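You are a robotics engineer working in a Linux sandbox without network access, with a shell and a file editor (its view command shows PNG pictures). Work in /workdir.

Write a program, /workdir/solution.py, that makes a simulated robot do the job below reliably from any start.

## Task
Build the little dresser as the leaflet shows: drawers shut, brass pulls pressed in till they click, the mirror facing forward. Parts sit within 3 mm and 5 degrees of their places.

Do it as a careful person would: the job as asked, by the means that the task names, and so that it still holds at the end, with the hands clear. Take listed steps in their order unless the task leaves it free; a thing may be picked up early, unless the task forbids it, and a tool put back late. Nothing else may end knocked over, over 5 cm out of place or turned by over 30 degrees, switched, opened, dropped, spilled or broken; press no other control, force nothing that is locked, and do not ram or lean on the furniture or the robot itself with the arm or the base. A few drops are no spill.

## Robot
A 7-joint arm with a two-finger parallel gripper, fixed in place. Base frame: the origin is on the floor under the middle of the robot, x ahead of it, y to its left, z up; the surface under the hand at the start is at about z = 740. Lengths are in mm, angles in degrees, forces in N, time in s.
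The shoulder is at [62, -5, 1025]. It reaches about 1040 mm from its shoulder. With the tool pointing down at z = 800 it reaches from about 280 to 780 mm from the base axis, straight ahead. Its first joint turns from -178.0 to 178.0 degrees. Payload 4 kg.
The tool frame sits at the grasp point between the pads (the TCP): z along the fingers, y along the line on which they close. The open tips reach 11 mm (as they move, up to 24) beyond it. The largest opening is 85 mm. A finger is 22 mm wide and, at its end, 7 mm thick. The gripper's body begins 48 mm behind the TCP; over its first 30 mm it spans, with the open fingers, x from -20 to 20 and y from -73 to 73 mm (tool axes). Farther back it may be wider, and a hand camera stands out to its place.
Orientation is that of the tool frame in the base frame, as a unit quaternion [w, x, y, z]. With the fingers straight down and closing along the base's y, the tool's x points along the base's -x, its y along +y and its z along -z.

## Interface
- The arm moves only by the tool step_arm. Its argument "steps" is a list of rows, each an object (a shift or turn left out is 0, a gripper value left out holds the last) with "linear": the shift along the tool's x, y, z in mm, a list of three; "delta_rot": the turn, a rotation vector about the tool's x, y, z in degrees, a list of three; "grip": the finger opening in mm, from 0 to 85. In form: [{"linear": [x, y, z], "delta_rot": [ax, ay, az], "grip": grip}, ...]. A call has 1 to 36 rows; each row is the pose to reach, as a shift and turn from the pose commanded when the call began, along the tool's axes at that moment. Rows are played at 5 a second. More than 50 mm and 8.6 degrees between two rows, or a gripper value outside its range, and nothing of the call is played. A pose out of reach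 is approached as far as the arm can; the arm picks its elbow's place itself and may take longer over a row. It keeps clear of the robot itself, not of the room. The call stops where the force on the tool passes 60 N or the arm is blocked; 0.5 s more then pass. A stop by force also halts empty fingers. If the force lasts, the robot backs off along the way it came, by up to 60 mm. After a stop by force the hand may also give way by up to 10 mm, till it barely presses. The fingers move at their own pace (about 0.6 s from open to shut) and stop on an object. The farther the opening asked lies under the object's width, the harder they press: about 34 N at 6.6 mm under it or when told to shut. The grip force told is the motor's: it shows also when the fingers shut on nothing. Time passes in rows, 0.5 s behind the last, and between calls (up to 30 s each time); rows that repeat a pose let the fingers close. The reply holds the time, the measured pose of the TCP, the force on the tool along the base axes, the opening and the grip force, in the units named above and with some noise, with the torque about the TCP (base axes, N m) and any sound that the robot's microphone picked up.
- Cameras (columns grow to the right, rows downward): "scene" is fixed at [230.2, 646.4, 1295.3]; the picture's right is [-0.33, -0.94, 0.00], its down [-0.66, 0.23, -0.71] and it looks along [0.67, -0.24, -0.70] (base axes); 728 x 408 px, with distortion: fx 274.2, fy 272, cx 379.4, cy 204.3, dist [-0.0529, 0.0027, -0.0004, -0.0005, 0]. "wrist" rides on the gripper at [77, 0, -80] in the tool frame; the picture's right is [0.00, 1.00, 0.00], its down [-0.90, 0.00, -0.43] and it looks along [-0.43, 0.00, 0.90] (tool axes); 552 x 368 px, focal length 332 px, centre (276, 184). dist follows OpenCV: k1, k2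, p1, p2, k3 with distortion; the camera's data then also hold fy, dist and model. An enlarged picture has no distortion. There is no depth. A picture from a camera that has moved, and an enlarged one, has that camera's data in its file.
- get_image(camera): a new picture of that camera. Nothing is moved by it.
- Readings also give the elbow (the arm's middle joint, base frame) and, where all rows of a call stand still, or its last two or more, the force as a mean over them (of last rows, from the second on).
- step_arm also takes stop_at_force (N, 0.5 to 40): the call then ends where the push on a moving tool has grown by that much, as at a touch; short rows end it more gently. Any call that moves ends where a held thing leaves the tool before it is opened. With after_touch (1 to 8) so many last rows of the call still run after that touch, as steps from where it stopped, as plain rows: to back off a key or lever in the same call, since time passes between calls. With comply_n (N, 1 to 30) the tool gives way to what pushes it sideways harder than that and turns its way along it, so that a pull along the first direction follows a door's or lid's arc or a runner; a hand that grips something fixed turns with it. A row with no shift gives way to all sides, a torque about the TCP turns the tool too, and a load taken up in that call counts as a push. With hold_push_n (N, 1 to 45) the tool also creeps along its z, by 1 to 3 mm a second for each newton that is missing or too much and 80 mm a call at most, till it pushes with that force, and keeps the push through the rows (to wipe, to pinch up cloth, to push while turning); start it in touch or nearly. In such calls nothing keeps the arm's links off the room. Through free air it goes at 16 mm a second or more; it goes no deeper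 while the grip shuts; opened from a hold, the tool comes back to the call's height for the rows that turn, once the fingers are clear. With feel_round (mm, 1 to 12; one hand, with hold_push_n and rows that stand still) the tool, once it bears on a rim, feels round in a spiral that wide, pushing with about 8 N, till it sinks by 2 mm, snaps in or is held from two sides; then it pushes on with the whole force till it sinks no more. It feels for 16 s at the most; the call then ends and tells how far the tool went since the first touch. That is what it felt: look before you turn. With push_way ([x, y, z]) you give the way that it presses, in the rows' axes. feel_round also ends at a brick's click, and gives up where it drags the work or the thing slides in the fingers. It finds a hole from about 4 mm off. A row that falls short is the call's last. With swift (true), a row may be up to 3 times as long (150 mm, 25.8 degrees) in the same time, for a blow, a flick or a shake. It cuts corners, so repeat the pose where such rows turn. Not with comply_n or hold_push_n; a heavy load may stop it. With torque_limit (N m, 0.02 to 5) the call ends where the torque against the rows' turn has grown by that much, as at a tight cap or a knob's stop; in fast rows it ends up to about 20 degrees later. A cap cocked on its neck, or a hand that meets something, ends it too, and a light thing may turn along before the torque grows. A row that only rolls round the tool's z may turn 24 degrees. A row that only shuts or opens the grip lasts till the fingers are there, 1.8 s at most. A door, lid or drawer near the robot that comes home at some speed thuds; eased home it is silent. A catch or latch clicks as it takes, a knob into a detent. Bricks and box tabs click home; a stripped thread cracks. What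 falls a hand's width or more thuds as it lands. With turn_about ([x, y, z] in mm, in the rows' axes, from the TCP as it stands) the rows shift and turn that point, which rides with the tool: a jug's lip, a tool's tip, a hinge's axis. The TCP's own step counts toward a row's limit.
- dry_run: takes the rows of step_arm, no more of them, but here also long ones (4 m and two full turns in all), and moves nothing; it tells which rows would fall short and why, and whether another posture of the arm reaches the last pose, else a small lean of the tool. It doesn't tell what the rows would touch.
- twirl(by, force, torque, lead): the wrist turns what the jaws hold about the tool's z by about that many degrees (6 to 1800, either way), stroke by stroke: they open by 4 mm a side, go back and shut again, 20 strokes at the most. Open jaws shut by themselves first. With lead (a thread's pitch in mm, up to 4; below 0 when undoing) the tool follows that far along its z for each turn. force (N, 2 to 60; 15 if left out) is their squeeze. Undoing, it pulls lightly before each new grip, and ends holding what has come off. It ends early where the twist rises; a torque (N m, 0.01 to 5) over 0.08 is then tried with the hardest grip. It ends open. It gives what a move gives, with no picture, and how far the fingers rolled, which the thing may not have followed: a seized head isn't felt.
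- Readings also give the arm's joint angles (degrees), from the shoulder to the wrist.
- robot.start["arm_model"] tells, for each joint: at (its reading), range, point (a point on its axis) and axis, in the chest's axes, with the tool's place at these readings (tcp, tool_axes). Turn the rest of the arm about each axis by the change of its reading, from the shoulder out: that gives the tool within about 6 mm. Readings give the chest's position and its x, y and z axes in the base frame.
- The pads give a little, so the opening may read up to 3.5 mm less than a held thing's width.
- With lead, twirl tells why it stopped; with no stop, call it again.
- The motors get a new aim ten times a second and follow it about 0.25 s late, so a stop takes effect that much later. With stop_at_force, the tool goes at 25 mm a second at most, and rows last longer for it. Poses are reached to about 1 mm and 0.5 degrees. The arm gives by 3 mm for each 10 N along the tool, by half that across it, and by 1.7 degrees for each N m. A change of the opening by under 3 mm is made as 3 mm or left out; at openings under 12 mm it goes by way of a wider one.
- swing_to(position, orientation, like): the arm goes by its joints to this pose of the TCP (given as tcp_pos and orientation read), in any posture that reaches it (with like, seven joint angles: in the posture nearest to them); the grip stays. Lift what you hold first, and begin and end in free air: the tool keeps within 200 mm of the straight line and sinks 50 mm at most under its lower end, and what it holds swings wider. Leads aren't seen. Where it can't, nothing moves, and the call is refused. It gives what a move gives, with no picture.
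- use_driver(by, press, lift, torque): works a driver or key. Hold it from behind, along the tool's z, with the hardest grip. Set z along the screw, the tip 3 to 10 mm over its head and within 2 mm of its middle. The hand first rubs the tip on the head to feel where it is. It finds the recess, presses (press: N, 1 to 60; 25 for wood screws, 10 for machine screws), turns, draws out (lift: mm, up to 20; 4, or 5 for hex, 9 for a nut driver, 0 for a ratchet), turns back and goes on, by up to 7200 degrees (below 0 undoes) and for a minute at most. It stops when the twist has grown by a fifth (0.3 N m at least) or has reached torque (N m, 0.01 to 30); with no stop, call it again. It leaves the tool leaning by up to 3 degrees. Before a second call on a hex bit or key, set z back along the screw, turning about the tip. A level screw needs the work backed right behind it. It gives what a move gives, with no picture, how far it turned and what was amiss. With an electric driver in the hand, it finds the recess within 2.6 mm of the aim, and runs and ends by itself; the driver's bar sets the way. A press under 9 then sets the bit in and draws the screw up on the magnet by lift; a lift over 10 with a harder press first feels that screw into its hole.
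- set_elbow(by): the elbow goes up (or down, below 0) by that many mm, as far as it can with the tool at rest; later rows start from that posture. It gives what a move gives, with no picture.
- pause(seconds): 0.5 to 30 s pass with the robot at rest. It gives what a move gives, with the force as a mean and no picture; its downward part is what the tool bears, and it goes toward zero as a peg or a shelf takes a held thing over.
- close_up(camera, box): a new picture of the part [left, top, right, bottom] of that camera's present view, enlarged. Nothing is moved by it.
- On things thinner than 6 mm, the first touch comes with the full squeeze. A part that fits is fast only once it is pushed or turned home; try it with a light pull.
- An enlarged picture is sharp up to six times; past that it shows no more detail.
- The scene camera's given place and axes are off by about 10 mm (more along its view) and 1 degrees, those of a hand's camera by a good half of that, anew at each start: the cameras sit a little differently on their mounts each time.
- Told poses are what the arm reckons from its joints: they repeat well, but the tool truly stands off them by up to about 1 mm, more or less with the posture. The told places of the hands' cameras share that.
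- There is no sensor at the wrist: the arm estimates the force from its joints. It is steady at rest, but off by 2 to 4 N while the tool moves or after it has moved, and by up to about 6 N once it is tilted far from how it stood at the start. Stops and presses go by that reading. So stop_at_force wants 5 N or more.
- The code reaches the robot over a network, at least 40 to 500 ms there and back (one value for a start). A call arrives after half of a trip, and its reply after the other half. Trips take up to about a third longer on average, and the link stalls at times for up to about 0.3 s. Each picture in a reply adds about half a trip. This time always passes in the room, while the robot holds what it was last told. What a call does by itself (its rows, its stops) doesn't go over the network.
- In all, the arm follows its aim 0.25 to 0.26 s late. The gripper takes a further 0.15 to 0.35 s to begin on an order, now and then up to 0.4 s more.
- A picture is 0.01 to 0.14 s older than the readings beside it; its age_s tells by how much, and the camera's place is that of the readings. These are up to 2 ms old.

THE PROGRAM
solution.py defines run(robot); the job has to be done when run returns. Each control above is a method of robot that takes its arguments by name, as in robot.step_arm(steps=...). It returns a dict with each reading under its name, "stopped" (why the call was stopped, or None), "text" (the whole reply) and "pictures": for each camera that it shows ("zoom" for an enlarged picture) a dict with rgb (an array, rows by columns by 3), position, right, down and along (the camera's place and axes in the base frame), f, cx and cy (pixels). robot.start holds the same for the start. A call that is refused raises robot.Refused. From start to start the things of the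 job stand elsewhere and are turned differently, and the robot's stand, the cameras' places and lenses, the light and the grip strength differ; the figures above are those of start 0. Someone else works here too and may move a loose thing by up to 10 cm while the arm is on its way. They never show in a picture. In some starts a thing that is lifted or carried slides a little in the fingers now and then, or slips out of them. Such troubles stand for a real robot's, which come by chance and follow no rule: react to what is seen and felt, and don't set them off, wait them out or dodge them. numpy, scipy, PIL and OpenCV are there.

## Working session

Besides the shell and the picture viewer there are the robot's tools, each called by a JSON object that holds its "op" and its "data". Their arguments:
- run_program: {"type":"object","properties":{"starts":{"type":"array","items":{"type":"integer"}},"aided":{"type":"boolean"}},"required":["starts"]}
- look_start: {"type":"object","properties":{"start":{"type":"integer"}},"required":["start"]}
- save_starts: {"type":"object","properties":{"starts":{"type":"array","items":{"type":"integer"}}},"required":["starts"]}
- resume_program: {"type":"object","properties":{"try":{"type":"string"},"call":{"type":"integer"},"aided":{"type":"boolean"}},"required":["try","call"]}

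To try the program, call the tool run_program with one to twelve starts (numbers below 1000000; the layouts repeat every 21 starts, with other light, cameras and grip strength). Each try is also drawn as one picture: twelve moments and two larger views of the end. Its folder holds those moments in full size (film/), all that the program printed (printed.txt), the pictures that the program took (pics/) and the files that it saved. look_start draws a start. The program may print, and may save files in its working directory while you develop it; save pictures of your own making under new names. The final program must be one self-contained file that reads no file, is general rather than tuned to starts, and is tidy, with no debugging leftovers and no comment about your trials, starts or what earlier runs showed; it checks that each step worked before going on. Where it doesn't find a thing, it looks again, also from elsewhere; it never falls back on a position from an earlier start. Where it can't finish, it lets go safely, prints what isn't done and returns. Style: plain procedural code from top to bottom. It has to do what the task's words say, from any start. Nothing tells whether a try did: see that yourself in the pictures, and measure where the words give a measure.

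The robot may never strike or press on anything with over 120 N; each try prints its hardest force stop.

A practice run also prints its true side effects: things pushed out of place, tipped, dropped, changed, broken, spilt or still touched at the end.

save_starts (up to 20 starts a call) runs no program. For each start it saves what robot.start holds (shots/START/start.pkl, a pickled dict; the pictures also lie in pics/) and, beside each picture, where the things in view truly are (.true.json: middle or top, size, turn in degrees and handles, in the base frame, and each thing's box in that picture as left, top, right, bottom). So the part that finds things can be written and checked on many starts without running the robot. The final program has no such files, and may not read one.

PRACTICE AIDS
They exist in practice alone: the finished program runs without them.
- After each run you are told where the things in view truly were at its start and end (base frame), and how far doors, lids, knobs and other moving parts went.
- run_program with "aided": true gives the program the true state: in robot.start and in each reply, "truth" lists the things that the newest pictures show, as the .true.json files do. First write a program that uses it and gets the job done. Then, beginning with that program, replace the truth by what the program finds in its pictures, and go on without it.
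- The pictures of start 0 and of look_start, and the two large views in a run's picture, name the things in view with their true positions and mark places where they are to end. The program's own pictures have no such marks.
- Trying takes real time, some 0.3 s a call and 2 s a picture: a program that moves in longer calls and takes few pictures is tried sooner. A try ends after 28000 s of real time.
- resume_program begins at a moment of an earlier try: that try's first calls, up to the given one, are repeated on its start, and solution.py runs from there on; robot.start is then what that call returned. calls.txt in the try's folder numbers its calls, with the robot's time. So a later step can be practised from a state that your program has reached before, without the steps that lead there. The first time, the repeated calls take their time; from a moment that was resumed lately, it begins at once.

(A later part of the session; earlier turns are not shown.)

```bash
cd /workdir; cat src/f_plan.py
```

```text
# ---------------------------------------------------------------- holds

HOVER = 75
PANELS = ("left side", "right side", "back", "mirror")


def hold_of(tool, width, opening, cost, skew=np.eye(4), patch=shift(z=8), lever=np.inf):
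    """The tool's pose in a part's frame, how thick the part is there, and the hold's drawbacks.

    The part turns by `skew` as it is taken up.  The pads press it round `patch`, and keep it
    from swivelling as long as its weight acts within `lever` of that.
    """
    return SimpleNamespace(tool=tool, width=width, opening=opening, cost=cost, skew=skew,
                           patch=patch, lever=lever)


def top_holds(width, opening, spot, heading, alongs, leans, foot=None):
    """Holds from above, from either end of a part.

    The camera should see the part's near `foot`: how far out and how high that is, and how far
    out the camera has to be for it.
    """
    found = []
    for end, along, lean in product((0, 180), alongs, leans):
        tool = shift(x=along, z=spot[2]) @ downward(0, lean)
        cost = 0.08 * abs(along) + 0.12 * abs(lean)
        if foot:
            camera = tool @ MOUNT
            _, down, ahead = apply(inverse(camera), (foot[0], 0, foot[1]))
            cost += min(max(foot[2] - camera[0, 3], 0)
                        + 2 * max(-np.degrees(down / ahead) - 27, 0), 20)
        found.append(hold_of(shift(*spot[:2]) @ turn(z=heading + end) @ tool, width, opening, cost))
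    return found


def pull_holds():
    """Holds on a pull's head in which the pads end just behind the pin and just over the table."""
    found = []
    for lean in (20, 24, 28, 32):
        tool = downward(-90, -lean)
        fore, rear = apply(tool, [(-11, 0, tips(16)), (11, 0, tips(16))])
        found.append(hold_of(shift(y=-1.2 - fore[1], z=-7 - rear[2]) @ tool, 16, 26, 0.4 * lean - 8))
    return found


def tipping_holds(skew):
    """Holds on a pull's head in which the pads clear the table whether it stands or lies."""
    found = []
    for roll, lean, end in product((0, 180), (24, 30, 56, 62), (0, 180)):
        tool = downward(-90, lean) @ turn(z=end)
        _, y, z = apply(tool, [(-11, 0, tips(16)), (11, 0, tips(16))]).min(0)
        found.append(hold_of(turn(y=roll) @ shift(y=-13.2 - y, z=-7.4 - z) @ tool, 16, 26, 10, skew))
    return found


def handling(holds, lift, hosts, looks, way=(0, 0, 1), turns=((0, 0, 0),)):
    """How a part is put in.

    It comes free of its stand after `lift`.  `hosts` tells which parts take it in, and at which
    of its points.  It goes home against `way`, with a look at each of the distances in `looks`,
    the last just before it enters.  It sits the same after each of the `turns`.
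    """
    return SimpleNamespace(holds=holds, lift=lift, hosts=hosts, looks=looks, way=np.array(way),
                           turns=[turn(*by) for by in turns])


LEANS = range(-40, 41, 5)
EITHER_WAY = ((0, 0, 0), (0, 0, 180))
SIDE = handling(top_holds(10, 26, (0, 4, 128), 90, range(-20, 31, 10), LEANS, (60, 0, 78)),
                14, {"plinth": (0, 0, 0)}, (50, 19))
HANDLING = {
    "left side": SIDE, "right side": SIDE,
    "back": handling(top_holds(6, 34, (0, 0, 120), 0, range(20, 61, 10), LEANS, (89.5, 0, 107)),
                     14, {"left side": (-89.5, 0, 128), "right side": (89.5, 0, 128)}, (168, 133),
                     turns=EITHER_WAY),
    "drawer": handling(top_holds(9, 25, (0, -4.5, 35), 0, range(-20, 21, 10), LEANS[3:-3], (80, 32, 0)),
                       40, {"left side": (-85, 0, 16), "right side": (85, 0, 16)}, (109, 109), (0, -1, 0)),
    "top": handling(top_holds(22, 40, (0, 0, 46), 0, (0,), (0,)),
                    20, {"left side": (-90, 0, 4), "right side": (90, 0, 4)}, (42, 12)),
    "pull": handling(pull_holds(), 10, {"drawer": (0, 0, 0)}, (30, 12), (0, -1, 0),
                     [(0, roll, 0) for roll in (0, -20, 20, -40, 40)]),
    "post": handling(top_holds(12, 26, (0, 0, 92), 90, (0,), LEANS, (7.5, 0, 30)),
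                     12, {"top": (0, 0, 12)}, (48, 17), turns=EITHER_WAY),
    "mirror": handling(top_holds(8, 30, (0, 0, 100), 0, range(0, 46, 9), LEANS, (66, 0, 84)),
                       14, {"post 1": (-70, 0, 70), "post 2": (70, 0, 70)}, (104, 75, 19)),
}


def side_pinches(inward):
    return [(-5, 5, -56, 64, 0, 133, 0), (-5, 5, -38, 38, 128, 133, 1),
            (*sorted((5 * inward, 12 * inward)), -53.5, 47, 37, 84, 2)]


# Where else the fingers can pinch a part: boxes, each with the axis along which they close.
PINCHES = {
    "left side": side_pinches(1), "right side": side_pinches(-1),
    "back": [(-89.5, 89.5, -3, 3, 0, 127, 1)],
    "drawer": [(-93.7, 93.7, -9, 0, 0, 40, 1), (-78, 78, 97, 103, 4, 32, 1),
               (-84, -78, 0, 97, 4, 32, 0), (78, 84, 0, 97, 4, 32, 0)],
    "top": [(-40, 40, -11, 11, 20, 34, 1), (-105.8, 105.8, -69, 69, 0, 20, 2)],
    "pull": [(-8, 8, -13, -1, -1.6, 1.6, 0), (-2.5, 2.5, -14, 8, -2.5, 2.5, 1)],
    "post": [(-6, 6, -6, 6, *part, axis) for part in ((2, 35), (35, 80)) for axis in (0, 1)],
    "mirror": [(-61, 61, -4, 4, 0, 100, 1), (-79, -61, -3, 3, 56, 68, 2), (61, 79, -3, 3, 56, 68, 2)],
}


def skews_of(name, frame):
    """The turns that a part may make as the fingers shut on it, each with its cost."""
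    if kind_of(name) != "pull" or stand_of(name) != name:
        return [(np.eye(4), 0)]
    head = shift(*apply(frame, (0, -7, 0)))
    costs = {by: abs(by) * np.hypot(*frame[:2, 1]) for by in range(-75, 91, 15)}
    return [(inverse(frame) @ head @ turn(z=by) @ inverse(head) @ frame, cost)
            for by, cost in costs.items() if cost < 35]


def sites_of(name):
    """The middles and half sizes of a part's pinches, with y across their faces, either way up."""
    found = []
    for (*box, axis), flip in product(PINCHES[kind_of(name)], (0, 180)):
        low, high = np.reshape(box, (3, 2)).T
        site = pose((low + high) / 2, ((0, 0, 90), (0, 0, 0), (90, 0, 0))[axis]) @ turn(z=flip)
        found.append((site, np.abs((high - low) @ site[:3, :3]) / 2))
    return found


def pinches_at(name, base, half, angle, depths):
    """Holds on the two faces of a box of a part, with the tool turned by an angle between them."""
    width = 2 * half[1]
    face = (np.arange(1500)[:, None] * (0.7549, 0, 0.5698) % 1 * 2 - 1) * half * (1, 0, 1)
    x, _, z = apply(turn(y=-angle), face).T
    weight = apply(inverse(base), middle_of(name))[::2]
    volume = np.diff(boxes_of(name)[:, :6])[:, ::2].prod(1).sum()
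    found = []
    for side, depth in product(np.linspace(x.min() - 7, x.max() + 7, 15), depths):
        strip = np.abs(x - side) < 11
        tip = z[strip].min() + depth if strip.any() else -999
        covered = strip & (z < tip) & (z > tip - 34)
        area = 4 * half[0] * half[2] * covered.mean()
        if area > 15:
            patch = np.array([x[covered].mean(), z[covered].mean()])
            aim = np.array([side, tip - tips(width)])
            rim = min(11 - abs(patch[0] - side), tip - patch[1])
            cost = 150 / area + 12 / rim + 0.7 * np.linalg.norm(patch - weight) / np.sqrt(area)
            found.append(hold_of(base @ shift(aim[0], 0, aim[1]), width, 85, cost,
                                 patch=shift(*np.insert(patch - aim, 1, 0)),
                                 lever=7e5 * np.sqrt(area) / volume))
    return found


def lever_of(name, frame, hold):
    """How far beside the pads' patch the weight of a part at this pose acts to swivel it."""
    pads = frame @ hold.tool @ hold.patch
    return np.cross(middle_of(name, frame) - pads[:3, 3], (0, 0, -1)) @ pads[:3, 1]


def swivel(name, frame, hold):
    """Adds to a hold how far the part's weight will turn it between the pads."""
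    while abs(lever := lever_of(name, frame @ hold.skew, hold)) > max(hold.lever, 10):
        pads = hold.tool @ hold.patch
        step = pads @ turn(y=4 * np.sign(lever)) @ inverse(pads)
        hold.tool, hold.skew, hold.cost = inverse(step) @ hold.tool, hold.skew @ step, hold.cost + 0.5
    return hold


def clear_holds(name, frame, holds, opening, others):
    """A few of the best of these holds in which the fingers, this far open, touch nothing."""
    tools = np.array([frame @ hold.skew @ hold.tool for hold in holds]).reshape(-1, 4, 4)
    high = (tools[:, 2, :3] @ hand_corners(opening).T).min(1) + tools[:, 2, 3] > state.table + 0.4
    if not high.any():
        return []
    holds, tools = [hold for hold, keep in zip(holds, high) if keep], tools[high]
    gaps = np.minimum.reduce([
        clearance(tools, hand_boxes(opening), joined(solids(frame, boxes_of(name)), others)),
        clearance(tools, hand_boxes(holds[0].width + 2), others),
        clearance([hold.tool for hold in holds], hand_boxes(holds[0].width + 2),
                  solids(np.eye(4), boxes_of(name)))])
    found = [SimpleNamespace(**{**vars(hold), "opening": opening, "cost": hold.cost + 3 * max(1 - gap, 0)})
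             for hold, gap in zip(holds, gaps) if gap > 0.4]
    return [swivel(name, frame, hold) for hold in sorted(found, key=lambda hold: hold.cost)[:7:2]]


def pinches(name, frame):
    """All sorts of holds by which the fingers could take a part as it lies."""
    others = obstacles(without=[name])
    found = []
    for (skew, extra), (site, half), angle in product(skews_of(name, frame), sites_of(name), range(0, 360, 8)):
        base = site @ turn(y=angle)
        if (frame @ skew @ base)[2, 2] < -0.2:
            holds = pinches_at(name, base, half, angle, (4, 6, 9, 13, 18, 24))
            for margin, risk in ((14, 0), (8, 8)):
                for hold in holds:
                    hold.skew, hold.cost = skew, hold.cost + (risk or extra)
                clear = clear_holds(name, frame, holds, min(2 * half[1] + margin, 85), others)
                if clear:
                    found += clear
                    break
    return found


def scoops(name, frame):
    """Holds that reach under the edge of a panel that lies about flat, and tip it up."""
    others = obstacles(without=[name])
    found = []
    for (site, half), angle, pitch in product(sites_of(name)[:2], range(0, 360, 15), (20, 32, 45)):
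        base, up = site @ turn(y=angle), np.sign((frame @ site)[2, 1])
        if -0.85 < (frame @ base @ turn(x=up * pitch))[2, 2] < -0.55 and abs((frame @ site)[2, 1]) > 0.8:
            opening = round(2 * half[1] / np.cos(np.radians(pitch)) + 13 * np.tan(np.radians(pitch)) + 6)
            holds = pinches_at(name, base, half, angle, (13,))
            for hold in holds:
                under = (hold.tool @ shift(0, -up * half[1], tips(hold.width) - 13) @ turn(x=up * pitch)
                         @ shift(0, up * (opening / 2 - 2.5), 13 - tips(opening)))
                hold.skew, hold.cost = under @ inverse(hold.tool), hold.cost + pitch / 3
            found += clear_holds(name, frame, holds, opening, others)
    return found


def special_holds(name, frame):
    """The holds that are made for this kind of part, as far as they serve to move it elsewhere."""
    if kind_of(name) != "pull":
        return HANDLING[kind_of(name)].holds + (scoops(name, frame) if name in PANELS else [])
    return [hold for skew, _ in skews_of(name, frame) for hold in tipping_holds(skew) if frame[2, 1] > 0.9]


# ---------------------------------------------------------------- places

STEPS = ("right side", "left side", "back", "drawer 1", "drawer 2", "drawer 3", "top",
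         "pull 1", "pull 2", "pull 3", "post 1", "post 2", "mirror")

SOCKETS = {"rack": [pose((x, 0, 6), (0, 0, yaw)) for x in (96, 32, -32, -96) for yaw in (0, 180)],
           "post holder": [pose((x, 0, 4), (0, 0, yaw)) for x in (-25, 25) for yaw in (0, 90, 180, 270)]}
SIDE_RESTS = [("rack", turn(), 0), ("rack", turn(x=-90), 15), ("rack", turn(x=180), 25),
              (None, turn(y=90), 25), (None, turn(y=-90), 25)]

# Where a part can be set down (in a stand or on the table), how it is turned there, and at what cost.
RESTS = {
    "left side": SIDE_RESTS, "right side": SIDE_RESTS,
    "back": [("rack", turn(z=90) @ turn(y=by), 15 * (by % 180 > 0)) for by in (0, 90, 180, 270)],
    "mirror": [("rack", turn(z=90) @ turn(y=by), cost) for by, cost in ((0, 0), (72.2, 15), (-72.2, 15), (180, 25))]
    + [(None, turn(x=by), 25) for by in (90, -90)],
    "post": [("post holder", turn(), 0)] + [(None, turn(x=90) @ turn(z=by), 15) for by in (0, 90, 180, 270)],
    "drawer": [(None, turn(), 0)] + [(None, turn(y=90 * side) @ turn(z=-5.4 * side), 25) for side in (-1, 1)],
    "top": [(None, turn(), 0)],
    "pull": [(None, turn(), 0), (None, turn(y=180), 0), (None, turn(x=90), 15)],
}


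def stand_of(name):
    """The thing that the part waits in or sits on, or else the part itself."""
    return next((stand for stand, riders in state.riders.items() if name in riders), name)


def move_to_stand(name, stand, frame):
    """Notes that a part has left the stand that it was in, and where it is now."""
    state.riders.get(stand_of(name), {}).pop(name, None)
    if stand:
        state.riders[stand][name] = None
    note(name, frame)


def straightened(name):
    """A part's pose between the fingers: one that leans a little in its stand stands up."""
    stance = state.stances.get(name)
    return state.poses[name] if stance is None else upright(state.poses[name] @ inverse(stance)) @ stance


def tidied(name, frame):
    """Of the poses in which a back or a pull looks just the same, the most upright one."""
    middle = shift(*middle_of(name) * (1, 0, 1))
    step = {"back": 180, "pull": 0.5}.get(kind_of(name), 360)
    return max((frame @ middle @ turn(y=by) @ inverse(middle) for by in np.arange(0, 360, step)),
               key=lambda same: same[2, 2])


def hosts_of(name):
    hosts = HANDLING[kind_of(name)].hosts
    return {name.replace("pull", host) if host == "drawer" else host: at for host, at in hosts.items()}


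def place_of(name):
    """Where a part belongs, going by where the parts that take it in truly stand."""
    place = upright(state.poses["plinth"]) @ PLACES[name]
    points = np.array([apply(inverse(place) @ state.poses[host] @ inverse(PLACES[host]) @ PLACES[name], at)
                       for host, at in hosts_of(name).items()])
    miss = (points - list(hosts_of(name).values())).mean(0)
    miss[2] = state.table + 22 + PLACES[name][2, 3] - place[2, 3] if "pull" in name else miss[2]
    return place @ pose(miss, (0, 0, bearing(points[-1] - points[0])))


def on_way_in(name, out):
    """The part's pose `out` mm before its place; a drawer floats midway between its runners."""
    return place_of(name) @ shift(*(out * HANDLING[kind_of(name)].way + (0, 0, 2.2 * ("drawer" in name))))


def lane_of(name):
    """The part's poses on its way in, from the first look on; a drawer comes down into its lane."""
    frames = [on_way_in(name, out) for out in np.linspace(HANDLING[kind_of(name)].looks[0], 0, 5)]
    return np.array([shift(z=60) @ frames[0]] * ("drawer" in name) + frames)


def free_spots(name, stance):
    """Some roomy places on the table, not far from a part, where it can stand in this way."""
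    hull = cv2.convexHull(np.float32(state.outline))
    low, high = state.outline.min(0), state.outline.max(0)
    frames = np.array([pose((x, y, state.table), (0, 0, yaw)) for x, y, yaw in product(
        np.arange(low[0], high[0], 35), np.arange(low[1], high[1], 35), range(0, 360, 30))])
    corners = corners_of(name, stance)
    frames = frames[[all(cv2.pointPolygonTest(hull, tuple(point[:2]), True) > 10
                         for point in apply(frame, 0.3 * corners)) for frame in frames]]
    others = obstacles(without=[name, "table"])
    if "drawer 3" not in state.riders["plinth"]:
        lane = upright(state.poses["plinth"]) @ shift(y=-120)
        others = joined(others, solids(lane, np.array(block(-100, 100, -60, 60, -20, 100, GREY))))
    room = clearance(frames, np.c_[corners.min(0) - 40, corners.max(0) + 40].reshape(1, 6), others) + 40
    worth = room - np.linalg.norm(frames[:, :3, 3] - middle_of(name, state.poses[name]), axis=1) / 15
    worth[room < 12] = -np.inf
    chosen = []
    while len(chosen) < 70 and worth.max() > -np.inf:
        distance = np.linalg.norm(frames[:, :3, 3] - frames[worth.argmax(), :3, 3], axis=1)
        chosen += list(frames[(distance == 0) & (worth > -np.inf)])
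        worth[distance < 80] = -np.inf
    return chosen


def rest_of(stand, stance, spot, cost, risk):
    return SimpleNamespace(stand=stand, stance=stance, frame=spot @ stance, merit=-cost - risk,
                           upright=not cost, onward=None)


def rests_of(name, ways):
    """The places where a part can be set down, in groups by how it is turned there.

    A post whose turn it is can also be stood straight into its place, and as a last resort
    a held part is let down just as it hangs.
    """
    others = obstacles(without=[name])
    groups = []
    if ways and kind_of(name) == "post":
        groups.append([rest_of("plinth", np.eye(4), ways[0].place @ turn(*by), 0, 15) for by in EITHER_WAY])
    hanging = [(None, inverse(upright(state.poses[name])) @ state.poses[name], 70)] * (state.held == name)
    for stand, rotation, cost in RESTS[kind_of(name)] + hanging:
        points = np.concatenate([apply(rotation, list(product(*box[:6].reshape(3, 2))))
                                 for box in boxes_of(name)])
        stance = shift(0, -middle_of(name, rotation)[1], -points[:, 2].min()) @ rotation
        if stand:
            spots = [upright(state.poses[stand]) @ socket for socket in SOCKETS[stand]]
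            room = clearance(shift(z=3) @ spots @ stance, boxes_of(name), others)
        else:
            spots = free_spots(name, stance)
            room = np.full(len(spots), 3)
        groups.append([rest_of(stand, stance, spot, cost, 2 * max(2 - gap, 0) + 20 * state.balks.count(stand))
                       for spot, gap in zip(spots, room) if gap > 0.3])
    return [group for group in groups if group]


# ---------------------------------------------------------------- planning

HOPELESS = -150


def picking(name, frame, hold):
    """The tool's poses above a part, on it, and with the part lifted."""
    tool = frame @ hold.tool
    return [tool @ shift(z=-HOVER), tool, shift(z=HANDLING[kind_of(name)].lift + 20) @ tool]


def merit_of(tools, hold, others):
    """How easily and how clear of the other things the hand gets to these poses; 0 at best.

    After setbacks some chance is mixed in, so that other ways get their turn.
    """
    ease = posture(*tools)[1]
    if ease < 1:
        return ease - 200
    room = min(clearance(np.array(tools), hand_boxes(hold.opening), others).min(),
               clearance(tools[1], hand_boxes(hold.width), others)[0])
    return min(ease, 12) - 12 + 2 * (min(room, 5) - 5) - 200 * (room < 0.3) - state.doubt * state.random.random()


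def ways_in(name, source):
    """The holds and turns with which a part can be put into its place, best first."""
    how = HANDLING[kind_of(name)]
    others, own = obstacles(without=[source, *in_the_way(name)]), solids(np.eye(4), boxes_of(name))
    lane = lane_of(name)
    found = []
    for hold, spin in product(how.holds, how.turns):
        tools = lane @ spin @ hold.tool
        if clearance(hold.tool, hand_boxes(0)[-1:], own)[0] > 3:
            merit = merit_of([*tools, tools[-1] @ shift(z=-HOVER)], hold, others)
            found.append(SimpleNamespace(merit=merit - hold.cost - 6 * abs(spin[0, 2]), hold=hold, spin=spin,
                                         place=lane[-1] @ spin))
    return sorted(found, key=lambda way: -way.merit)


def straight_plan(name, frame, ways, others):
    """The best way to take a part from this pose straight to its place."""
    best = SimpleNamespace(merit=-999)
    for way in ways:
        if way.merit < max(best.merit, HOPELESS):
            break
        merit = way.merit + merit_of(picking(name, frame, way.hold), way.hold, others)
        if merit > best.merit:
            best = SimpleNamespace(merit=merit, hold=way.hold, spin=way.spin, rest=None)
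    return best


def rest_at(name, rest, frame):
    """Notes that a part has come to a resting place, in about this pose."""
    move_to_stand(name, rest.stand, tidied(name, frame))
    state.stances[name] = rest.stance @ inverse(frame) @ state.poses[name]


def merit_onward(name, rest, ways):
    """How well a part that is not upright at a resting place could be set upright from there."""
    if kind_of(name) == "pull":
        return ways[0].merit - 35
    saved = state.poses, state.riders, state.stances
    same = np.allclose(rest.stance, state.stances.get(name, 0))
    state.poses, state.riders, state.stances = deepcopy(saved)
    rest_at(name, rest, rest.frame)
    merit = max(straight_plan(name, state.poses[name], ways, obstacles(without=[name])).merit,
                detour(name, ways, upright_only=True).merit)
    state.poses, state.riders, state.stances = saved
    return merit if same else max(merit, -85)


def detour(name, ways=None, hold=None, upright_only=False):
    """The best way to set a part down so that it can then be taken in one of these ways.

    With a hold, the part is in the fingers already.
    """
    frame = state.poses[name] if hold else straightened(name)
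    others = obstacles(without=[name])
    takes = [(0, hold)] if hold else [
        (merit_of(picking(name, frame @ one.skew, one), one, others) - one.cost, one)
        for one in pinches(name, frame) + special_holds(name, frame)]
    takes = [(merit, one) for merit, one in takes if merit > HOPELESS]
    pairs = []
    for rests in rests_of(name, ways) if takes else ():
        if upright_only and not rests[0].upright:
            continue
        for rest in rests if ways else ():
            rest.merit += (straight_plan(name, tidied(name, rest.frame), ways, others).merit if rest.upright
                           else ways[0].merit - 35)
        rests.sort(key=lambda rest: -rest.merit)
        for merit, one in takes:
            tools = np.array([frame @ one.skew, rests[0].frame]) @ one.tool
            leans = np.degrees(np.arccos(-0.999 * tools[:, 2, 2]))
            if (leans[1] < 100 and abs(lever_of(name, rests[0].frame, one)) < one.lever
                    and apply(tools[1], hand_corners(one.width))[:, 2].min() > state.table + 0.3):
                pairs.append((merit - 5 - leans @ leans / 700, one, rests))
    best, patience = SimpleNamespace(merit=-999), 12
    pairs.sort(key=lambda pair: -pair[0] - pair[2][0].merit)
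    for count, (merit, one, rests) in enumerate(pairs):
        if count > 12 and best.merit > pairs[0][0] + pairs[0][2][0].merit - 10 - count / 10:
            break
        for rest in rests:
            if merit + rest.merit > max(best.merit, HOPELESS):
                total = merit + rest.merit + merit_of(picking(name, rest.frame, one), one, others)
                if total > max(best.merit, HOPELESS) and ways and not rest.upright:
                    if rest.onward is None and patience:
                        rest.onward, patience = merit_onward(name, rest, ways), patience - 1
                    total += min((-999 if rest.onward is None else rest.onward) - ways[0].merit + 35, 0)
                if total > best.merit:
                    best = SimpleNamespace(merit=total, hold=one, rest=rest)
    return best


def way_to_drag(name):
    """The tool's two poses that drag a panel which lies flat to where it can be taken, if any do."""
    frame, others = state.poses[name], obstacles(without=[name])
    middle = middle_of(name, frame)
    spot = middle + (0, 0, 100 - 100 * cast(middle + (0, 0, 100), middle[None], {name: frame})[0][0])
    fingers = [downward(bearing(spot - state.shoulder) + heading, lean)
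               for heading, lean in product((0, 90, 180, 270), (0, 15, -15, 30, -30))]
    starts = [shift(*spot - tips(0) * tool[:3, 2] + (0, 0, 11 * abs(tool[2, 0]))) @ tool for tool in fingers]
    best, best_merit = None, HOPELESS
    for far, angle in product((25, 45, 70, 100), range(0, 360, 30)):
        by = apply(turn(z=angle), (far, 0, 0))
        there = shift(*by) @ frame
        path = [shift(*share * by + (0, 0, 2)) @ frame for share in np.linspace(0.2, 1, 5)]
        ring = [shift(*middle + by + apply(turn(z=around), (25, 0, 0))) for around in range(0, 360, 45)]
        if (best_merit > -25 or clearance(path, boxes_of(name), others).min() < 0.5
                or clearance(ring, np.zeros((1, 6)), others).max() > 9):
            continue
        merit = max((merit_of(picking(name, there @ hold.skew, hold), hold, others) - hold.cost
                     for hold in scoops(name, there)), default=-999)
        for start in starts if merit > best_merit else ():
            tools = [shift(z=40) @ start, start, shift(*by) @ start]
            total = merit + merit_of(tools, hold_of(start, 0, 0, 0), others) - 10 * (1 + start[2, 2])
            if total > best_merit:
                best, best_merit = tools[1:], total
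    return best


def lane_gaps(name):
    """How far each of the things that stand free is from a part on its way in."""
    lane, built = lane_of(name), ["plinth", *state.riders["plinth"]]
    return {other: clearance(lane, boxes_of(name), solids(frame, boxes_of(other))).min()
            for other, frame in state.poses.items() if other not in built and other != state.held}


def in_the_way(name):
    """The loose parts that have to be set aside before this one can go in."""
    return [other for other, gap in lane_gaps(name).items()
            if gap < 6 and other in STEPS and stand_of(other) == other]


def like_parts(name):
    return [part for part in STEPS if kind_of(part) == kind_of(name) and stand_of(part) != "plinth"]


def give_name(name, source):
    """Swaps the names of two like parts."""
    for table in (state.poses, state.stances, *state.riders.values()):
        table.update({b: table.pop(a) for a, b in {name: source, source: name}.items() if a in table})


def plan(name):
    """Which part to move next on the way to having this one in its place, and how."""
    blocking = in_the_way(name)
    sources = like_parts(name)
    sources = ([part for part in sources if part in blocking]
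               or [part for part in sources if part not in state.stances] or sources)
    for other in blocking:
        if other != sources[0]:
            aside = detour(other)
            if aside.merit > HOPELESS or lane_gaps(name)[other] < 2.5:
                return other, aside
    ways = ways_in(name, sources[0])
    plans = [(part, straight_plan(part, straightened(part), ways, obstacles(without=[part])))
             for part in sources]
    if max(one.merit for _, one in plans) < ways[0].merit - 20:
        for part in sources:
            plans.append((part, detour(part, ways)))
            if plans[-1][1].merit > ways[0].merit - 40:
                break
    source, best = max(plans, key=lambda entry: entry[1].merit)
    give_name(name, source)
    return name, best


def choose_front():
    """The plinth is the same from both sides: makes that one the front which suits the arm."""
    poses, riders = state.poses, state.riders
    merits = {}
    for flip in (0, 180):
        state.poses, state.riders = deepcopy((poses, riders))
        note("plinth", poses["plinth"] @ turn(z=flip))
        merits[flip] = 0
        for name in STEPS:
            ways, blocking = ways_in(name, name), in_the_way(name)
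            gap = min(gap for other, gap in lane_gaps(name).items() if other not in blocking)
            merits[flip] += min(gap - 8, 0) - 200 * (gap < 2) + max(
                ways[0].merit - 20, straight_plan(name, straightened(name), ways, obstacles([name])).merit)
            merits[flip] -= 15 * (name == "drawer 1") * max(len(blocking) - any("drawer" in b for b in blocking), 0)
            move_to_stand(name, "plinth", place_of(name))
    state.poses, state.riders = poses, riders
    note("plinth", poses["plinth"] @ turn(z=max(merits, key=merits.get)))
```

```bash
cd /workdir; cat src/g_job.py
```

```text
# ---------------------------------------------------------------- measuring at close range

# How far a part may sit off its place in the dresser, or in its stand: shifts, then turns.
PLAY = {"left side": (0.4, 0.4, 0.2, 0.1, 0.5, 0.3), "right side": (0.4, 0.4, 0.2, 0.1, 0.5, 0.3),
        "back": (0.5, 0.4, 0.3, 0.3, 0.1, 0.2), "drawer": (0.8, 0.6, 0.4, 0.2, 0.1, 0.3),
        "top": (0.5, 0.5, 0.3, 0.1, 0.1, 0.3), "pull": (0.3, 0.5, 0.3, 0.3, 0.3, 0.3),
        "post": (0.3, 0.3, 0.2, 1.5, 1.5, 1), "mirror": (1.5, 0.5, 0.3, 2, 0.2, 0.4)}
STOCK_PLAY = {"left side": (0.6, 2, 0.3, 0.2, 1, 0.4), "right side": (0.6, 2, 0.3, 0.2, 1, 0.4),
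              "back": (3, 1, 0.3, 4, 0.1, 0.6), "mirror": (3, 1, 0.3, 3, 0.1, 0.6),
              "post": (0.5, 0.5, 0.2, 2, 2, 1.5)}

# How a part may move between the pads (down, aside, and turning): in a good hold, and in a poor one.
SLIDES = [*product((0, 5, 10, 15, 20), (0, -5, 5), (0,)), *product((0,), (0,), (-8, -5, -2.5, 2.5, 5, 8))]
SWAYS = SLIDES + list(product((0, -8), (0,), range(-44, 45, 4)))


def zoom_on(view, points, margin=15):
    """An enlarged view of these points."""
    pixels = pixels_of(view, points)
    size = np.array(view.free.shape[::-1], float)
    low, high = np.clip(pixels.min(0) - margin, 0, size), np.clip(pixels.max(0) + margin, 0, size)
    half = size * np.clip(((high - low) / size).max(), 0.25, 0.6) / 2
    middle = np.clip((low + high) / 2, half, size - half)
    return look(box=list(np.r_[middle - half, middle + half]))


def brass_share(name, frame, view):
    """How much of a pull at this pose shows as brass."""
    points = apply(frame, SKINS["pull"][0])
    at = pixel_index(view, pixels_of(view, 0.8 * points + 0.2 * middle_of(name, frame)))
    return view.colours[at][view.free[at], BRASS].sum() / max(view.free[at].sum(), 100)


def sight_pull(name, view):
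    """Measures a pull that lies in its pocket or loose; tells whether it is there."""
    frame, miss = state.poses[name], 0
    if stand_of(name) == name:
        spread = (5, 5, 0, 0, 0, 10) if name in state.stances else (1.5, 1.5, 0.3, 1, 0, 3)
        frame, miss = fit_pull(name, [frame], [zoom_on(view, corners_of(name, frame), 50)], spread)
        note(name, frame)
    return miss < (0.4 if name in state.stances else 0.8) and brass_share(name, frame, view) > 0.4


def sight_stock(name):
    """Measures a waiting part from above it; tells whether it is still about where it was."""
    stand, kind = stand_of(name), kind_of(name)
    views = [look()]
    if stand != name and not refine(stand, views):
        there = False
        if find_again(stand):
            return False
    elif kind == "pull":
        there = sight_pull(name, views[0])
    elif stand == name and name in state.stances and state.stances[name][2, 2] > 0.99:
        there = refine(name, views)
        if not there and find_again(name):
            return False
    else:
        views.append(zoom_on(views[0], corners_of(name, state.poses[name])))
        spread = STOCK_PLAY[kind] if stand != name and state.stances[name][2, 2] > 0.99 else (
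            (1, 1, 1, 0.6, 0.6, 0.6) if name not in state.stances else (2.5, 2.5, 2.5, 2, 2, 2))
        frame, share, _ = fit(name, state.poses[name], views, spread)
        there = share > 0.4
        note(name, frame)
    if not there:
        lose(name, state.poses[name])
        raise Trouble(f"the {name} is not where it was")
    return True


def sight_dresser(name, views):
    """Measures the dresser, and the parts that are to take this one in."""
    frame, share, _ = fit("plinth", state.poses["plinth"], views, (1.5, 1.5, 0.5, 0.15, 0.15, 0.7))
    if share < 0.3:
        raise Trouble("the dresser is not where it was")
    note("plinth", frame)
    for host in hosts_of(name):
        if host != "plinth":
            note(host, fit(host, state.poses[host], views, PLAY[kind_of(host)])[0])


def nearest_foot(name, view):
    """The lowest of the held part's edge points that the view shows."""
    points = apply(state.poses[name], EDGES[kind_of(name)][0] + EDGES[kind_of(name)][2])
    points = points[view.free[pixel_index(view, pixels_of(view, points))]
                    & (cast(camera_of(view)[:3, 3], points, {name: state.poses[name]})[0] > 0.999)]
    return points[points[:, 2] < points[:, 2].min(initial=1e6) + 10]


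def sight_held(name, moves=()):
    """Measures how the part sits in the fingers; gives the views.

    It is also looked for where it would be after each of these moves between the pads.
    """
    views = [look()]
    if kind_of(name) == "pull":
        return views
    tool = views[0].tool
    pads = tool @ state.hold.patch @ turn(y=bearing(-tool[2, 2::-2]))
    droop = 1.2 if kind_of(name) == "drawer" else 0.3
    if moves:
        frames = [fit(name, moved(pads, (aside, 0, down, 0, by, 0)) @ inverse(pads) @ tool @ state.taken, views,
                      (2 if aside or by else 0.5, 0.7, 2 if down or by else 0.6, droop, 0.5 + abs(by) / 30, 0.3),
                      pads)[0] for down, aside, by in moves]
        best = np.argmax([proof(name, frame, views[0]) + 2.5 * (i == 0) for i, frame in enumerate(frames)])
        if best or apart(tool @ state.taken, frames[0])[0] > 2:
            state.taken = centred(inverse(tool) @ frames[best], state.hold)
            state.poses[name] = tool @ state.taken
    foot = nearest_foot(name, views[0])
    if kind_of(name) not in BULKY and len(foot):
        views.append(zoom_on(views[0], foot, 60))
    aside = 0.3 if name == "mirror" else 1.2
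    frame, share, _ = fit(name, tool @ state.taken, views, (aside, 0.7, 0.6, droop, 0.5, 0.3), pads)
    state.grasp, state.poses[name] = inverse(tool) @ frame, frame
    if not moves and share < state.share - 0.1:
        return sight_held(name, SLIDES)
    state.share = share
    return views


# ---------------------------------------------------------------- handling the parts

BULKY = ("drawer", "top")

# Where a part is tried next if it does not enter: for one that goes in downward, and level.
NUDGES = (((0, 0), (0, 0), (0, -1.5), (0, 1.5), (1.3, -0.7), (-1.3, -0.7), (1.3, 0.7), (-1.3, 0.7)),
          ((0, 0), (0, 1.8), (0, 0), (0, 3.6), (0, -1.5), (1.3, 1), (-1.3, 1), (0, 5.4)))


def go_to(goal, *later):
    if not travel(goal, *later):
        raise Trouble("no clear way for the arm")


def centred(grasp, hold):
    """The grasp nearest to this one in which the part lies flat between the pads, as in the hold."""
    miss = offset(np.eye(4), grasp @ hold.tool)
    return pose((miss[0], state.pad_middle, miss[2]), miss[3:] * (0, 1, 0)) @ inverse(hold.tool)


def take(name, hold):
    """Takes a part up; tells whether it was still about where the hold was planned for."""
    grip(max(60, hold.opening))
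    planned = picking(name, straightened(name) @ hold.skew, hold)
    go_to(*planned)
    if not sight_stock(name):
        return False
    frame = straightened(name) @ hold.skew
    above, on, lifted = picking(name, frame, hold)
    if apart(planned[1], on)[0] > 10:
        return False
    grip(hold.opening)
    deeper = 1.5 * (kind_of(name) == "pull")
    if creep(on @ shift(z=-20), 8, pace=5) > 2.5 or creep(shift(z=-deeper) @ on, 7) > 2.5 + deeper:
        slide(above)
        raise Trouble(f"the fingers were stopped on their way to the {name}")
    less, more = (4, 2) if np.allclose(hold.skew, np.eye(4)) else (9, 22)
    if not max(hold.width - less, 3) < grip(0) < hold.width + more:
        grip(hold.opening)
        slide(above)
        raise Trouble(f"the fingers missed the {name}")
    state.grasp = state.taken = state.at_first = centred(inverse(measured()) @ frame, hold)
    move_to_stand(name, None, frame)
    state.held, state.hold = name, hold
    lift(name, lifted[2, 3] - on[2, 3])
    return True


def lift(name, least):
    """Lifts the held part free; a panel in a poor hold may swing down, so it goes high and is measured."""
    poor = name in PANELS and state.hold.lever < np.inf
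    rises = np.array([shift(z=least + up) @ state.aim for up in range(0, 141, 20)])
    room = room_along(rises, obstacles())
    reached = [i == 0 or posture(rise, state.aim)[1] > 0 and room[:i + 1].min() > min(room[0], 0) - 3
               for i, rise in enumerate(rises)]
    merits = (np.clip(room, 0, 6) + poor * np.arange(len(rises))) * reached
    if creep(rises[merits.argmax()], 20, pace=4) > 3:
        raise Trouble(f"the {name} does not come free")
    if poor:
        sight_held(name, SWAYS)
        state.at_first = state.grasp


def sag():
    """How far the held part seems to have slid down in the fingers."""
    before, now = (middle_of(state.held, state.aim @ grasp)[2] for grasp in (state.at_first, state.grasp))
    return max(before - now, 0)


def let_go(name, stand):
    """Opens the fingers and draws the hand back."""
    state.held = None
    move_to_stand(name, stand, measured() @ state.grasp)
    grip(state.hold.opening)
    creep(state.aim @ shift(z=-HOVER), 12, pace=5)


def wriggle(name, pose_at, start, end, way, swing):
    """Feeds the held part in slowly, swinging it a little to all sides; tells whether it went."""
    middle = shift(*middle_of(name))
    tools = []
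    for i, out in enumerate(np.arange(start, end, -0.125)):
        aside = np.zeros(3)
        aside[way == 0] = swing * np.sin(2 * np.pi * i / np.array([11, 8]))
        wobble = pose(aside, (0, 0, 0.55 * np.sin(2 * np.pi * i / 6.3)))
        tools.append(pose_at(out) @ middle @ wobble @ inverse(middle) @ inverse(state.grasp))
    return follow(tools, stop_at_force=7)


def set_down(name, rest):
    """Brings the held part to a resting place and lets go."""
    spot = inverse(state.poses[rest.stand]) @ rest.frame if rest.stand else None
    depth = HANDLING[kind_of(name)].lift if rest.stand else 0

    def pose_at(out):
        return shift(z=out) @ (upright(state.poses[rest.stand]) @ spot if rest.stand else rest.frame)

    def tool(out):
        return pose_at(out) @ inverse(state.grasp)

    go_to(tool(depth + 35), tool(0))
    for attempt in range(4):
        if kind_of(name) != "pull":
            views = sight_held(name, SLIDES)
            if rest.stand and views[0].told[2, 2] < -0.6:
                refine(rest.stand, views, (1.5, 1.5, 0.4, 0.1, 0.1, 0.6))
        if creep(tool(depth + 5), 6, pace=4) < 2 or not rest.stand:
            if attempt:
                wriggle(name, pose_at, depth + 2, depth - 4, np.array([0, 0, 1]), attempt / 2)
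            if creep(tool(-2.5 - sag()), 5, pace=1) < 7 + sag() + 2 * attempt or not rest.stand:
                slide(shift(z=0.7) @ state.aim)
                let_go(name, rest.stand)
                return rest_at(name, rest, pose_at(0))
        slide(tool(depth + 12), 3)
    state.balks.append(rest.stand)
    raise Trouble(f"the {name} could not be set down")


def still_out(name, tool):
    """How far the held part is from its place, along its way in, with the tool at this pose."""
    return (inverse(place_of(name)) @ tool @ state.grasp)[:3, 3] @ HANDLING[kind_of(name)].way


def press_home(name, tool):
    """Pushes the held pull into its hole; tells whether it clicked."""
    creep(tool(-1), 8, pace=1.5)
    for out in range(-3, -12, -2):
        if ("snap" in state.sounds or still_out(name, measured()) > 5
                or np.linalg.norm(state.reply["wrist_force"]) > 14):
            break
        slide(tool(out), 2)
    return "snap" in state.sounds


def push_home(name, tool, slack):
    """Pushes the held part home; tells whether it came within `slack` of its place.

    A wide part that meets something at one end turns between the pads before any force is felt.
    """
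    how = HANDLING[kind_of(name)]
    if kind_of(name) in ("back", "top", "mirror"):
        before = state.grasp
        creep(tool(max(how.looks[-1] - 21, -1.5)), 7, pace=1.5)
        sight_held(name, SLIDES)
        if abs(offset(inverse(before), inverse(state.grasp))[4]) > 1.8:
            return False
    creep(tool(-2.5 - sag() * how.way[2]), 8, pace=2)
    return still_out(name, measured()) < slack


def take_up_play(name):
    """Draws a seated part forward within its play, since pushing the drawers in sets all back."""
    plinth = upright(state.poses["plinth"])
    behind = (inverse(plinth @ PLACES[name]) @ measured() @ state.grasp)[1, 3]
    creep(shift(*-np.clip(behind + 0.4, -1.8, 1.8) * plinth[:3, 1] + (0, 0, 0.7)) @ state.aim, 6, pace=0.5)


def put_in(name, chosen):
    """Brings the held part to its place, pushes it home and lets go."""
    how = HANDLING[kind_of(name)]
    aside = np.zeros(3)

    def pose_at(out):
        return on_way_in(name, out) @ shift(*aside) @ chosen.spin

    def tool(out):
        return pose_at(out) @ inverse(state.grasp)

    def sight(moves=()):
        views = sight_held(name, moves)
        if kind_of(name) not in BULKY:
            sight_dresser(name, views)

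    go_to(*(lane_of(name) @ chosen.spin @ inverse(state.grasp)))
    sight(SLIDES)
    for out in how.looks[1:]:
        if creep(tool(out), 6, pace=3) > 2:
            raise Trouble(f"the {name} met something on its way in")
        sight()
    state.sounds = ""
    mouth = how.looks[-1] - 5
    for attempt, aside[how.way == 0] in enumerate(NUDGES[abs(how.way[1])]):
        creep(tool(mouth + 3), 7)
        if attempt or kind_of(name) in ("back", "mirror"):
            wriggle(name, pose_at, mouth + 2, mouth - 3.5, how.way, 1.0 if attempt else 0.3)
        # A part that is stopped again and again, well inside, has slid down unseen and is home.
        slack = np.clip(mouth - 4, 3.5, 16) if attempt > 1 and how.way[2] else 3.5
        if press_home(name, tool) if kind_of(name) == "pull" else push_home(name, tool, slack):
            if name in ("top", "mirror"):
                take_up_play(name)
            return let_go(name, "plinth")
        back = (how.looks[-1] - still_out(name, state.aim)) * place_of(name)[:3, :3] @ how.way
        slide(shift(*back) @ state.aim, 3)
        sight(SLIDES)
    slide(tool(how.looks[0]), 3)
    raise Trouble(f"the {name} does not go into its place")


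def shows_in_place(name, views):
    """Measures a part that was let go; tells whether it sits in its place."""
    note(name, place_of(name))
    sight_dresser(name, views)
    if kind_of(name) == "pull":
        return max(brass_share(name, place_of(name), view) for view in views) > 0.25
    frame, share, _ = fit(name, place_of(name), views, np.maximum(PLAY[kind_of(name)], 0.7))
    note(name, frame)
    return share > 0.45


def check(name):
    """Looks at a part that was put in, if need be also from elsewhere."""
    if not (shows_in_place(name, [look()]) or shows_in_place(name, views_of(name, place_of(name), 330, 3))):
        lose(name, state.poses[name])
        raise Trouble(f"the {name} does not show in its place")


def unseen_parts(views):
    """The parts of the dresser whose edges should show in these views, but do not."""
    found = []
    for name in state.riders["plinth"]:
        _, share, matches = fit(name, state.poses[name], views, np.maximum(PLAY[kind_of(name)], 0.7))
        if share < 0.35 and sum(lines.border.sum() for lines, *_ in matches) > 30:
            found.append(name)
    return found


# ---------------------------------------------------------------- the job

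def prepare():
    """Finds the kit, and how the camera sits on the hand."""
    state.white = white_of(state.robot.start["pictures"]["wrist"]["rgb"])
    views = survey()
    calibrate()
    for name in LOOSE[1:]:
        if name in state.poses:
            refine(name, [best_view(middle_of(name, state.poses[name]), views)], (6, 6, 0.5, 0.1, 0.1, 1.5))
    state.outline = np.concatenate([corners_of(name, frame)[:, :2] for name, frame in state.poses.items()])
    choose_front()


def preview(name):
    """Measures the dresser from near the pose in which a bulky part will hide it."""
    above = (place_of(name) @ (shift(z=60) if name == "top" else shift(y=35, z=100))
             @ ways_in(name, name)[0].hold.tool)
    sight_dresser(name, views_from([shift(z=up) @ above for up in (30, 0, 60)], 1))


def withdraw():
    """Draws the hand out from among the things, by the roomiest way."""
    if not state.held:
        grip(max(state.reply["gripper_width"], 30))
    others = obstacles()
    if room_along(state.aim[None], others)[0] < 25:
        ways = [-state.aim[:3, 2], np.array([0, 0, 1]), -state.poses["plinth"][:3, 1]]
        paths = [np.array([shift(*far * way) @ state.aim for far in (5, 10, 20, 35, 50)]) for way in ways]
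        creep(max(paths, key=lambda path: np.minimum(room_along(path, others), 10).sum())[-1], 15, pace=4)


def put_aside(ways=None):
    """Sets the held part down where it can be taken again, if possible in one of these ways."""
    look()
    hold = hold_of(inverse(state.grasp), state.hold.width, state.hold.opening, 0, lever=state.hold.lever)
    chosen = detour(state.held, ways, hold)
    if chosen.merit < HOPELESS:
        raise Impasse(f"there is no place to set the {state.held} down")
    set_down(state.held, chosen.rest)


def drag(name, start, end):
    """Drags a part along with the shut fingers pressing lightly on it, and looks where it is then."""
    grip(0)
    go_to(shift(z=40) @ start, start, end)
    creep(shift(z=-4) @ start, 6, pace=1.5)
    slide(shift(z=-1.2) @ state.aim)
    creep(end @ inverse(start) @ state.aim, 15, pace=4)
    slide(shift(z=40) @ state.aim)
    grip(60)
    lose(name, end @ inverse(start) @ state.poses[name])
    seek(name)


def recover():
    """Empties the hand, finds what is missing, and measures the things on the table anew."""
    withdraw()
    if state.held:
        put_aside()
    for name in list(state.lost):
        seek(name)
        distance, angle = apart(state.poses[name], state.poses["plinth"] @ PLACES[name])
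        if distance < 3 and angle < 4 and kind_of(name) != "pull":
            move_to_stand(name, "plinth", state.poses[name])
    views = views_of("plinth", state.poses["plinth"], 450, 2)
    if not refine("plinth", views, (6, 6, 0.5, 0.1, 0.1, 3)) and not find_again("plinth"):
        raise Impasse("the dresser is not to be found")
    for name in unseen_parts(views):
        check(name)


def advance(name):
    """Makes one move towards having a part in its place."""
    part, chosen = plan(name)
    if chosen.merit < HOPELESS:
        if stand_of(part) == part:
            if part in PANELS and (ends := way_to_drag(part)):
                return drag(part, *ends)
            lose(part, state.poses[part])
        raise Impasse(f"there is no way to take the {part}")
    if kind_of(name) in BULKY and not chosen.rest:
        preview(name)
    if not take(part, chosen.hold):
        return
    if not chosen.rest:
        put_in(name, chosen)
    elif apart(inverse(state.grasp), chosen.hold.tool)[1] > 5 and part in PANELS:
        put_aside(ways_in(name, name) if part == name else None)
    else:
        set_down(part, chosen.rest)


def parts_left():
    return [name for name in STEPS if stand_of(name) != "plinth"]


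def build(name):
    """Gets a part into its place, trying anew after a mishap; one that has come out goes first."""
    troubled, impasses, state.doubt, state.balks = False, 0, 0, []
    for _ in range(30):
        try:
            if troubled:
                recover()
            troubled = False
            step = min([name, *parts_left()], key=STEPS.index)
            if step in parts_left():
                advance(step)
            if step not in parts_left():
                check(step)
                if step == name:
                    return
        except Trouble as trouble:
            print(f"At the {name}: {trouble}.")
            troubled = True
            impasses += 1 if isinstance(trouble, Impasse) else 0.5 * bool(state.held)
            state.doubt = min(state.doubt + 5 * (not state.lost), 25)
            if impasses >= 4:
                break
    raise Trouble(f"the {name} could not be put in")


def inspect():
    """Takes the hand clear of the dresser and tells which parts do not show in their places."""
    keep_above(200)
    state.unseen = 0
    grip(85)
    views = views_of("plinth", shift(z=90) @ state.poses["plinth"], 400, 3)
    refine("plinth", views)
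    amiss = unseen_parts(views)
    for name in STEPS:
        place = upright(state.poses["plinth"]) @ PLACES[name]
        if kind_of(name) != "pull" and name not in amiss:
            frame = fit(name, state.poses[name], views, np.maximum(PLAY[kind_of(name)], 0.7))[0]
            if np.linalg.norm(middle_of(name, frame) - middle_of(name, place)) > 3 or apart(frame, place)[1] > 5:
                amiss.append(name)
    return amiss


def give_up():
    """Sets down what is held, or else lowers it till it touches, and takes the hand out of the way."""
    try:
        withdraw()
        if state.held:
            put_aside()
    except Trouble as trouble:
        print(f"While clearing away: {trouble}.")
    try:
        if state.held:
            creep(shift(z=state.table - state.aim[2, 3]) @ state.aim, 6, pace=4)
            let_go(state.held, None)
        keep_above(200)
    except Trouble as trouble:
        print(f"While clearing away: {trouble}.")


def run(robot):
    begin(robot)
    try:
        prepare()
        for name in STEPS:
            build(name)
        amiss = inspect()
        print(f"Not quite in place: {', '.join(amiss)}." if amiss else "The dresser is built.")
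    except Trouble as trouble:
        print(f"Stopped, since {trouble}. Not put in: {', '.join(parts_left())}.")
        give_up()
```

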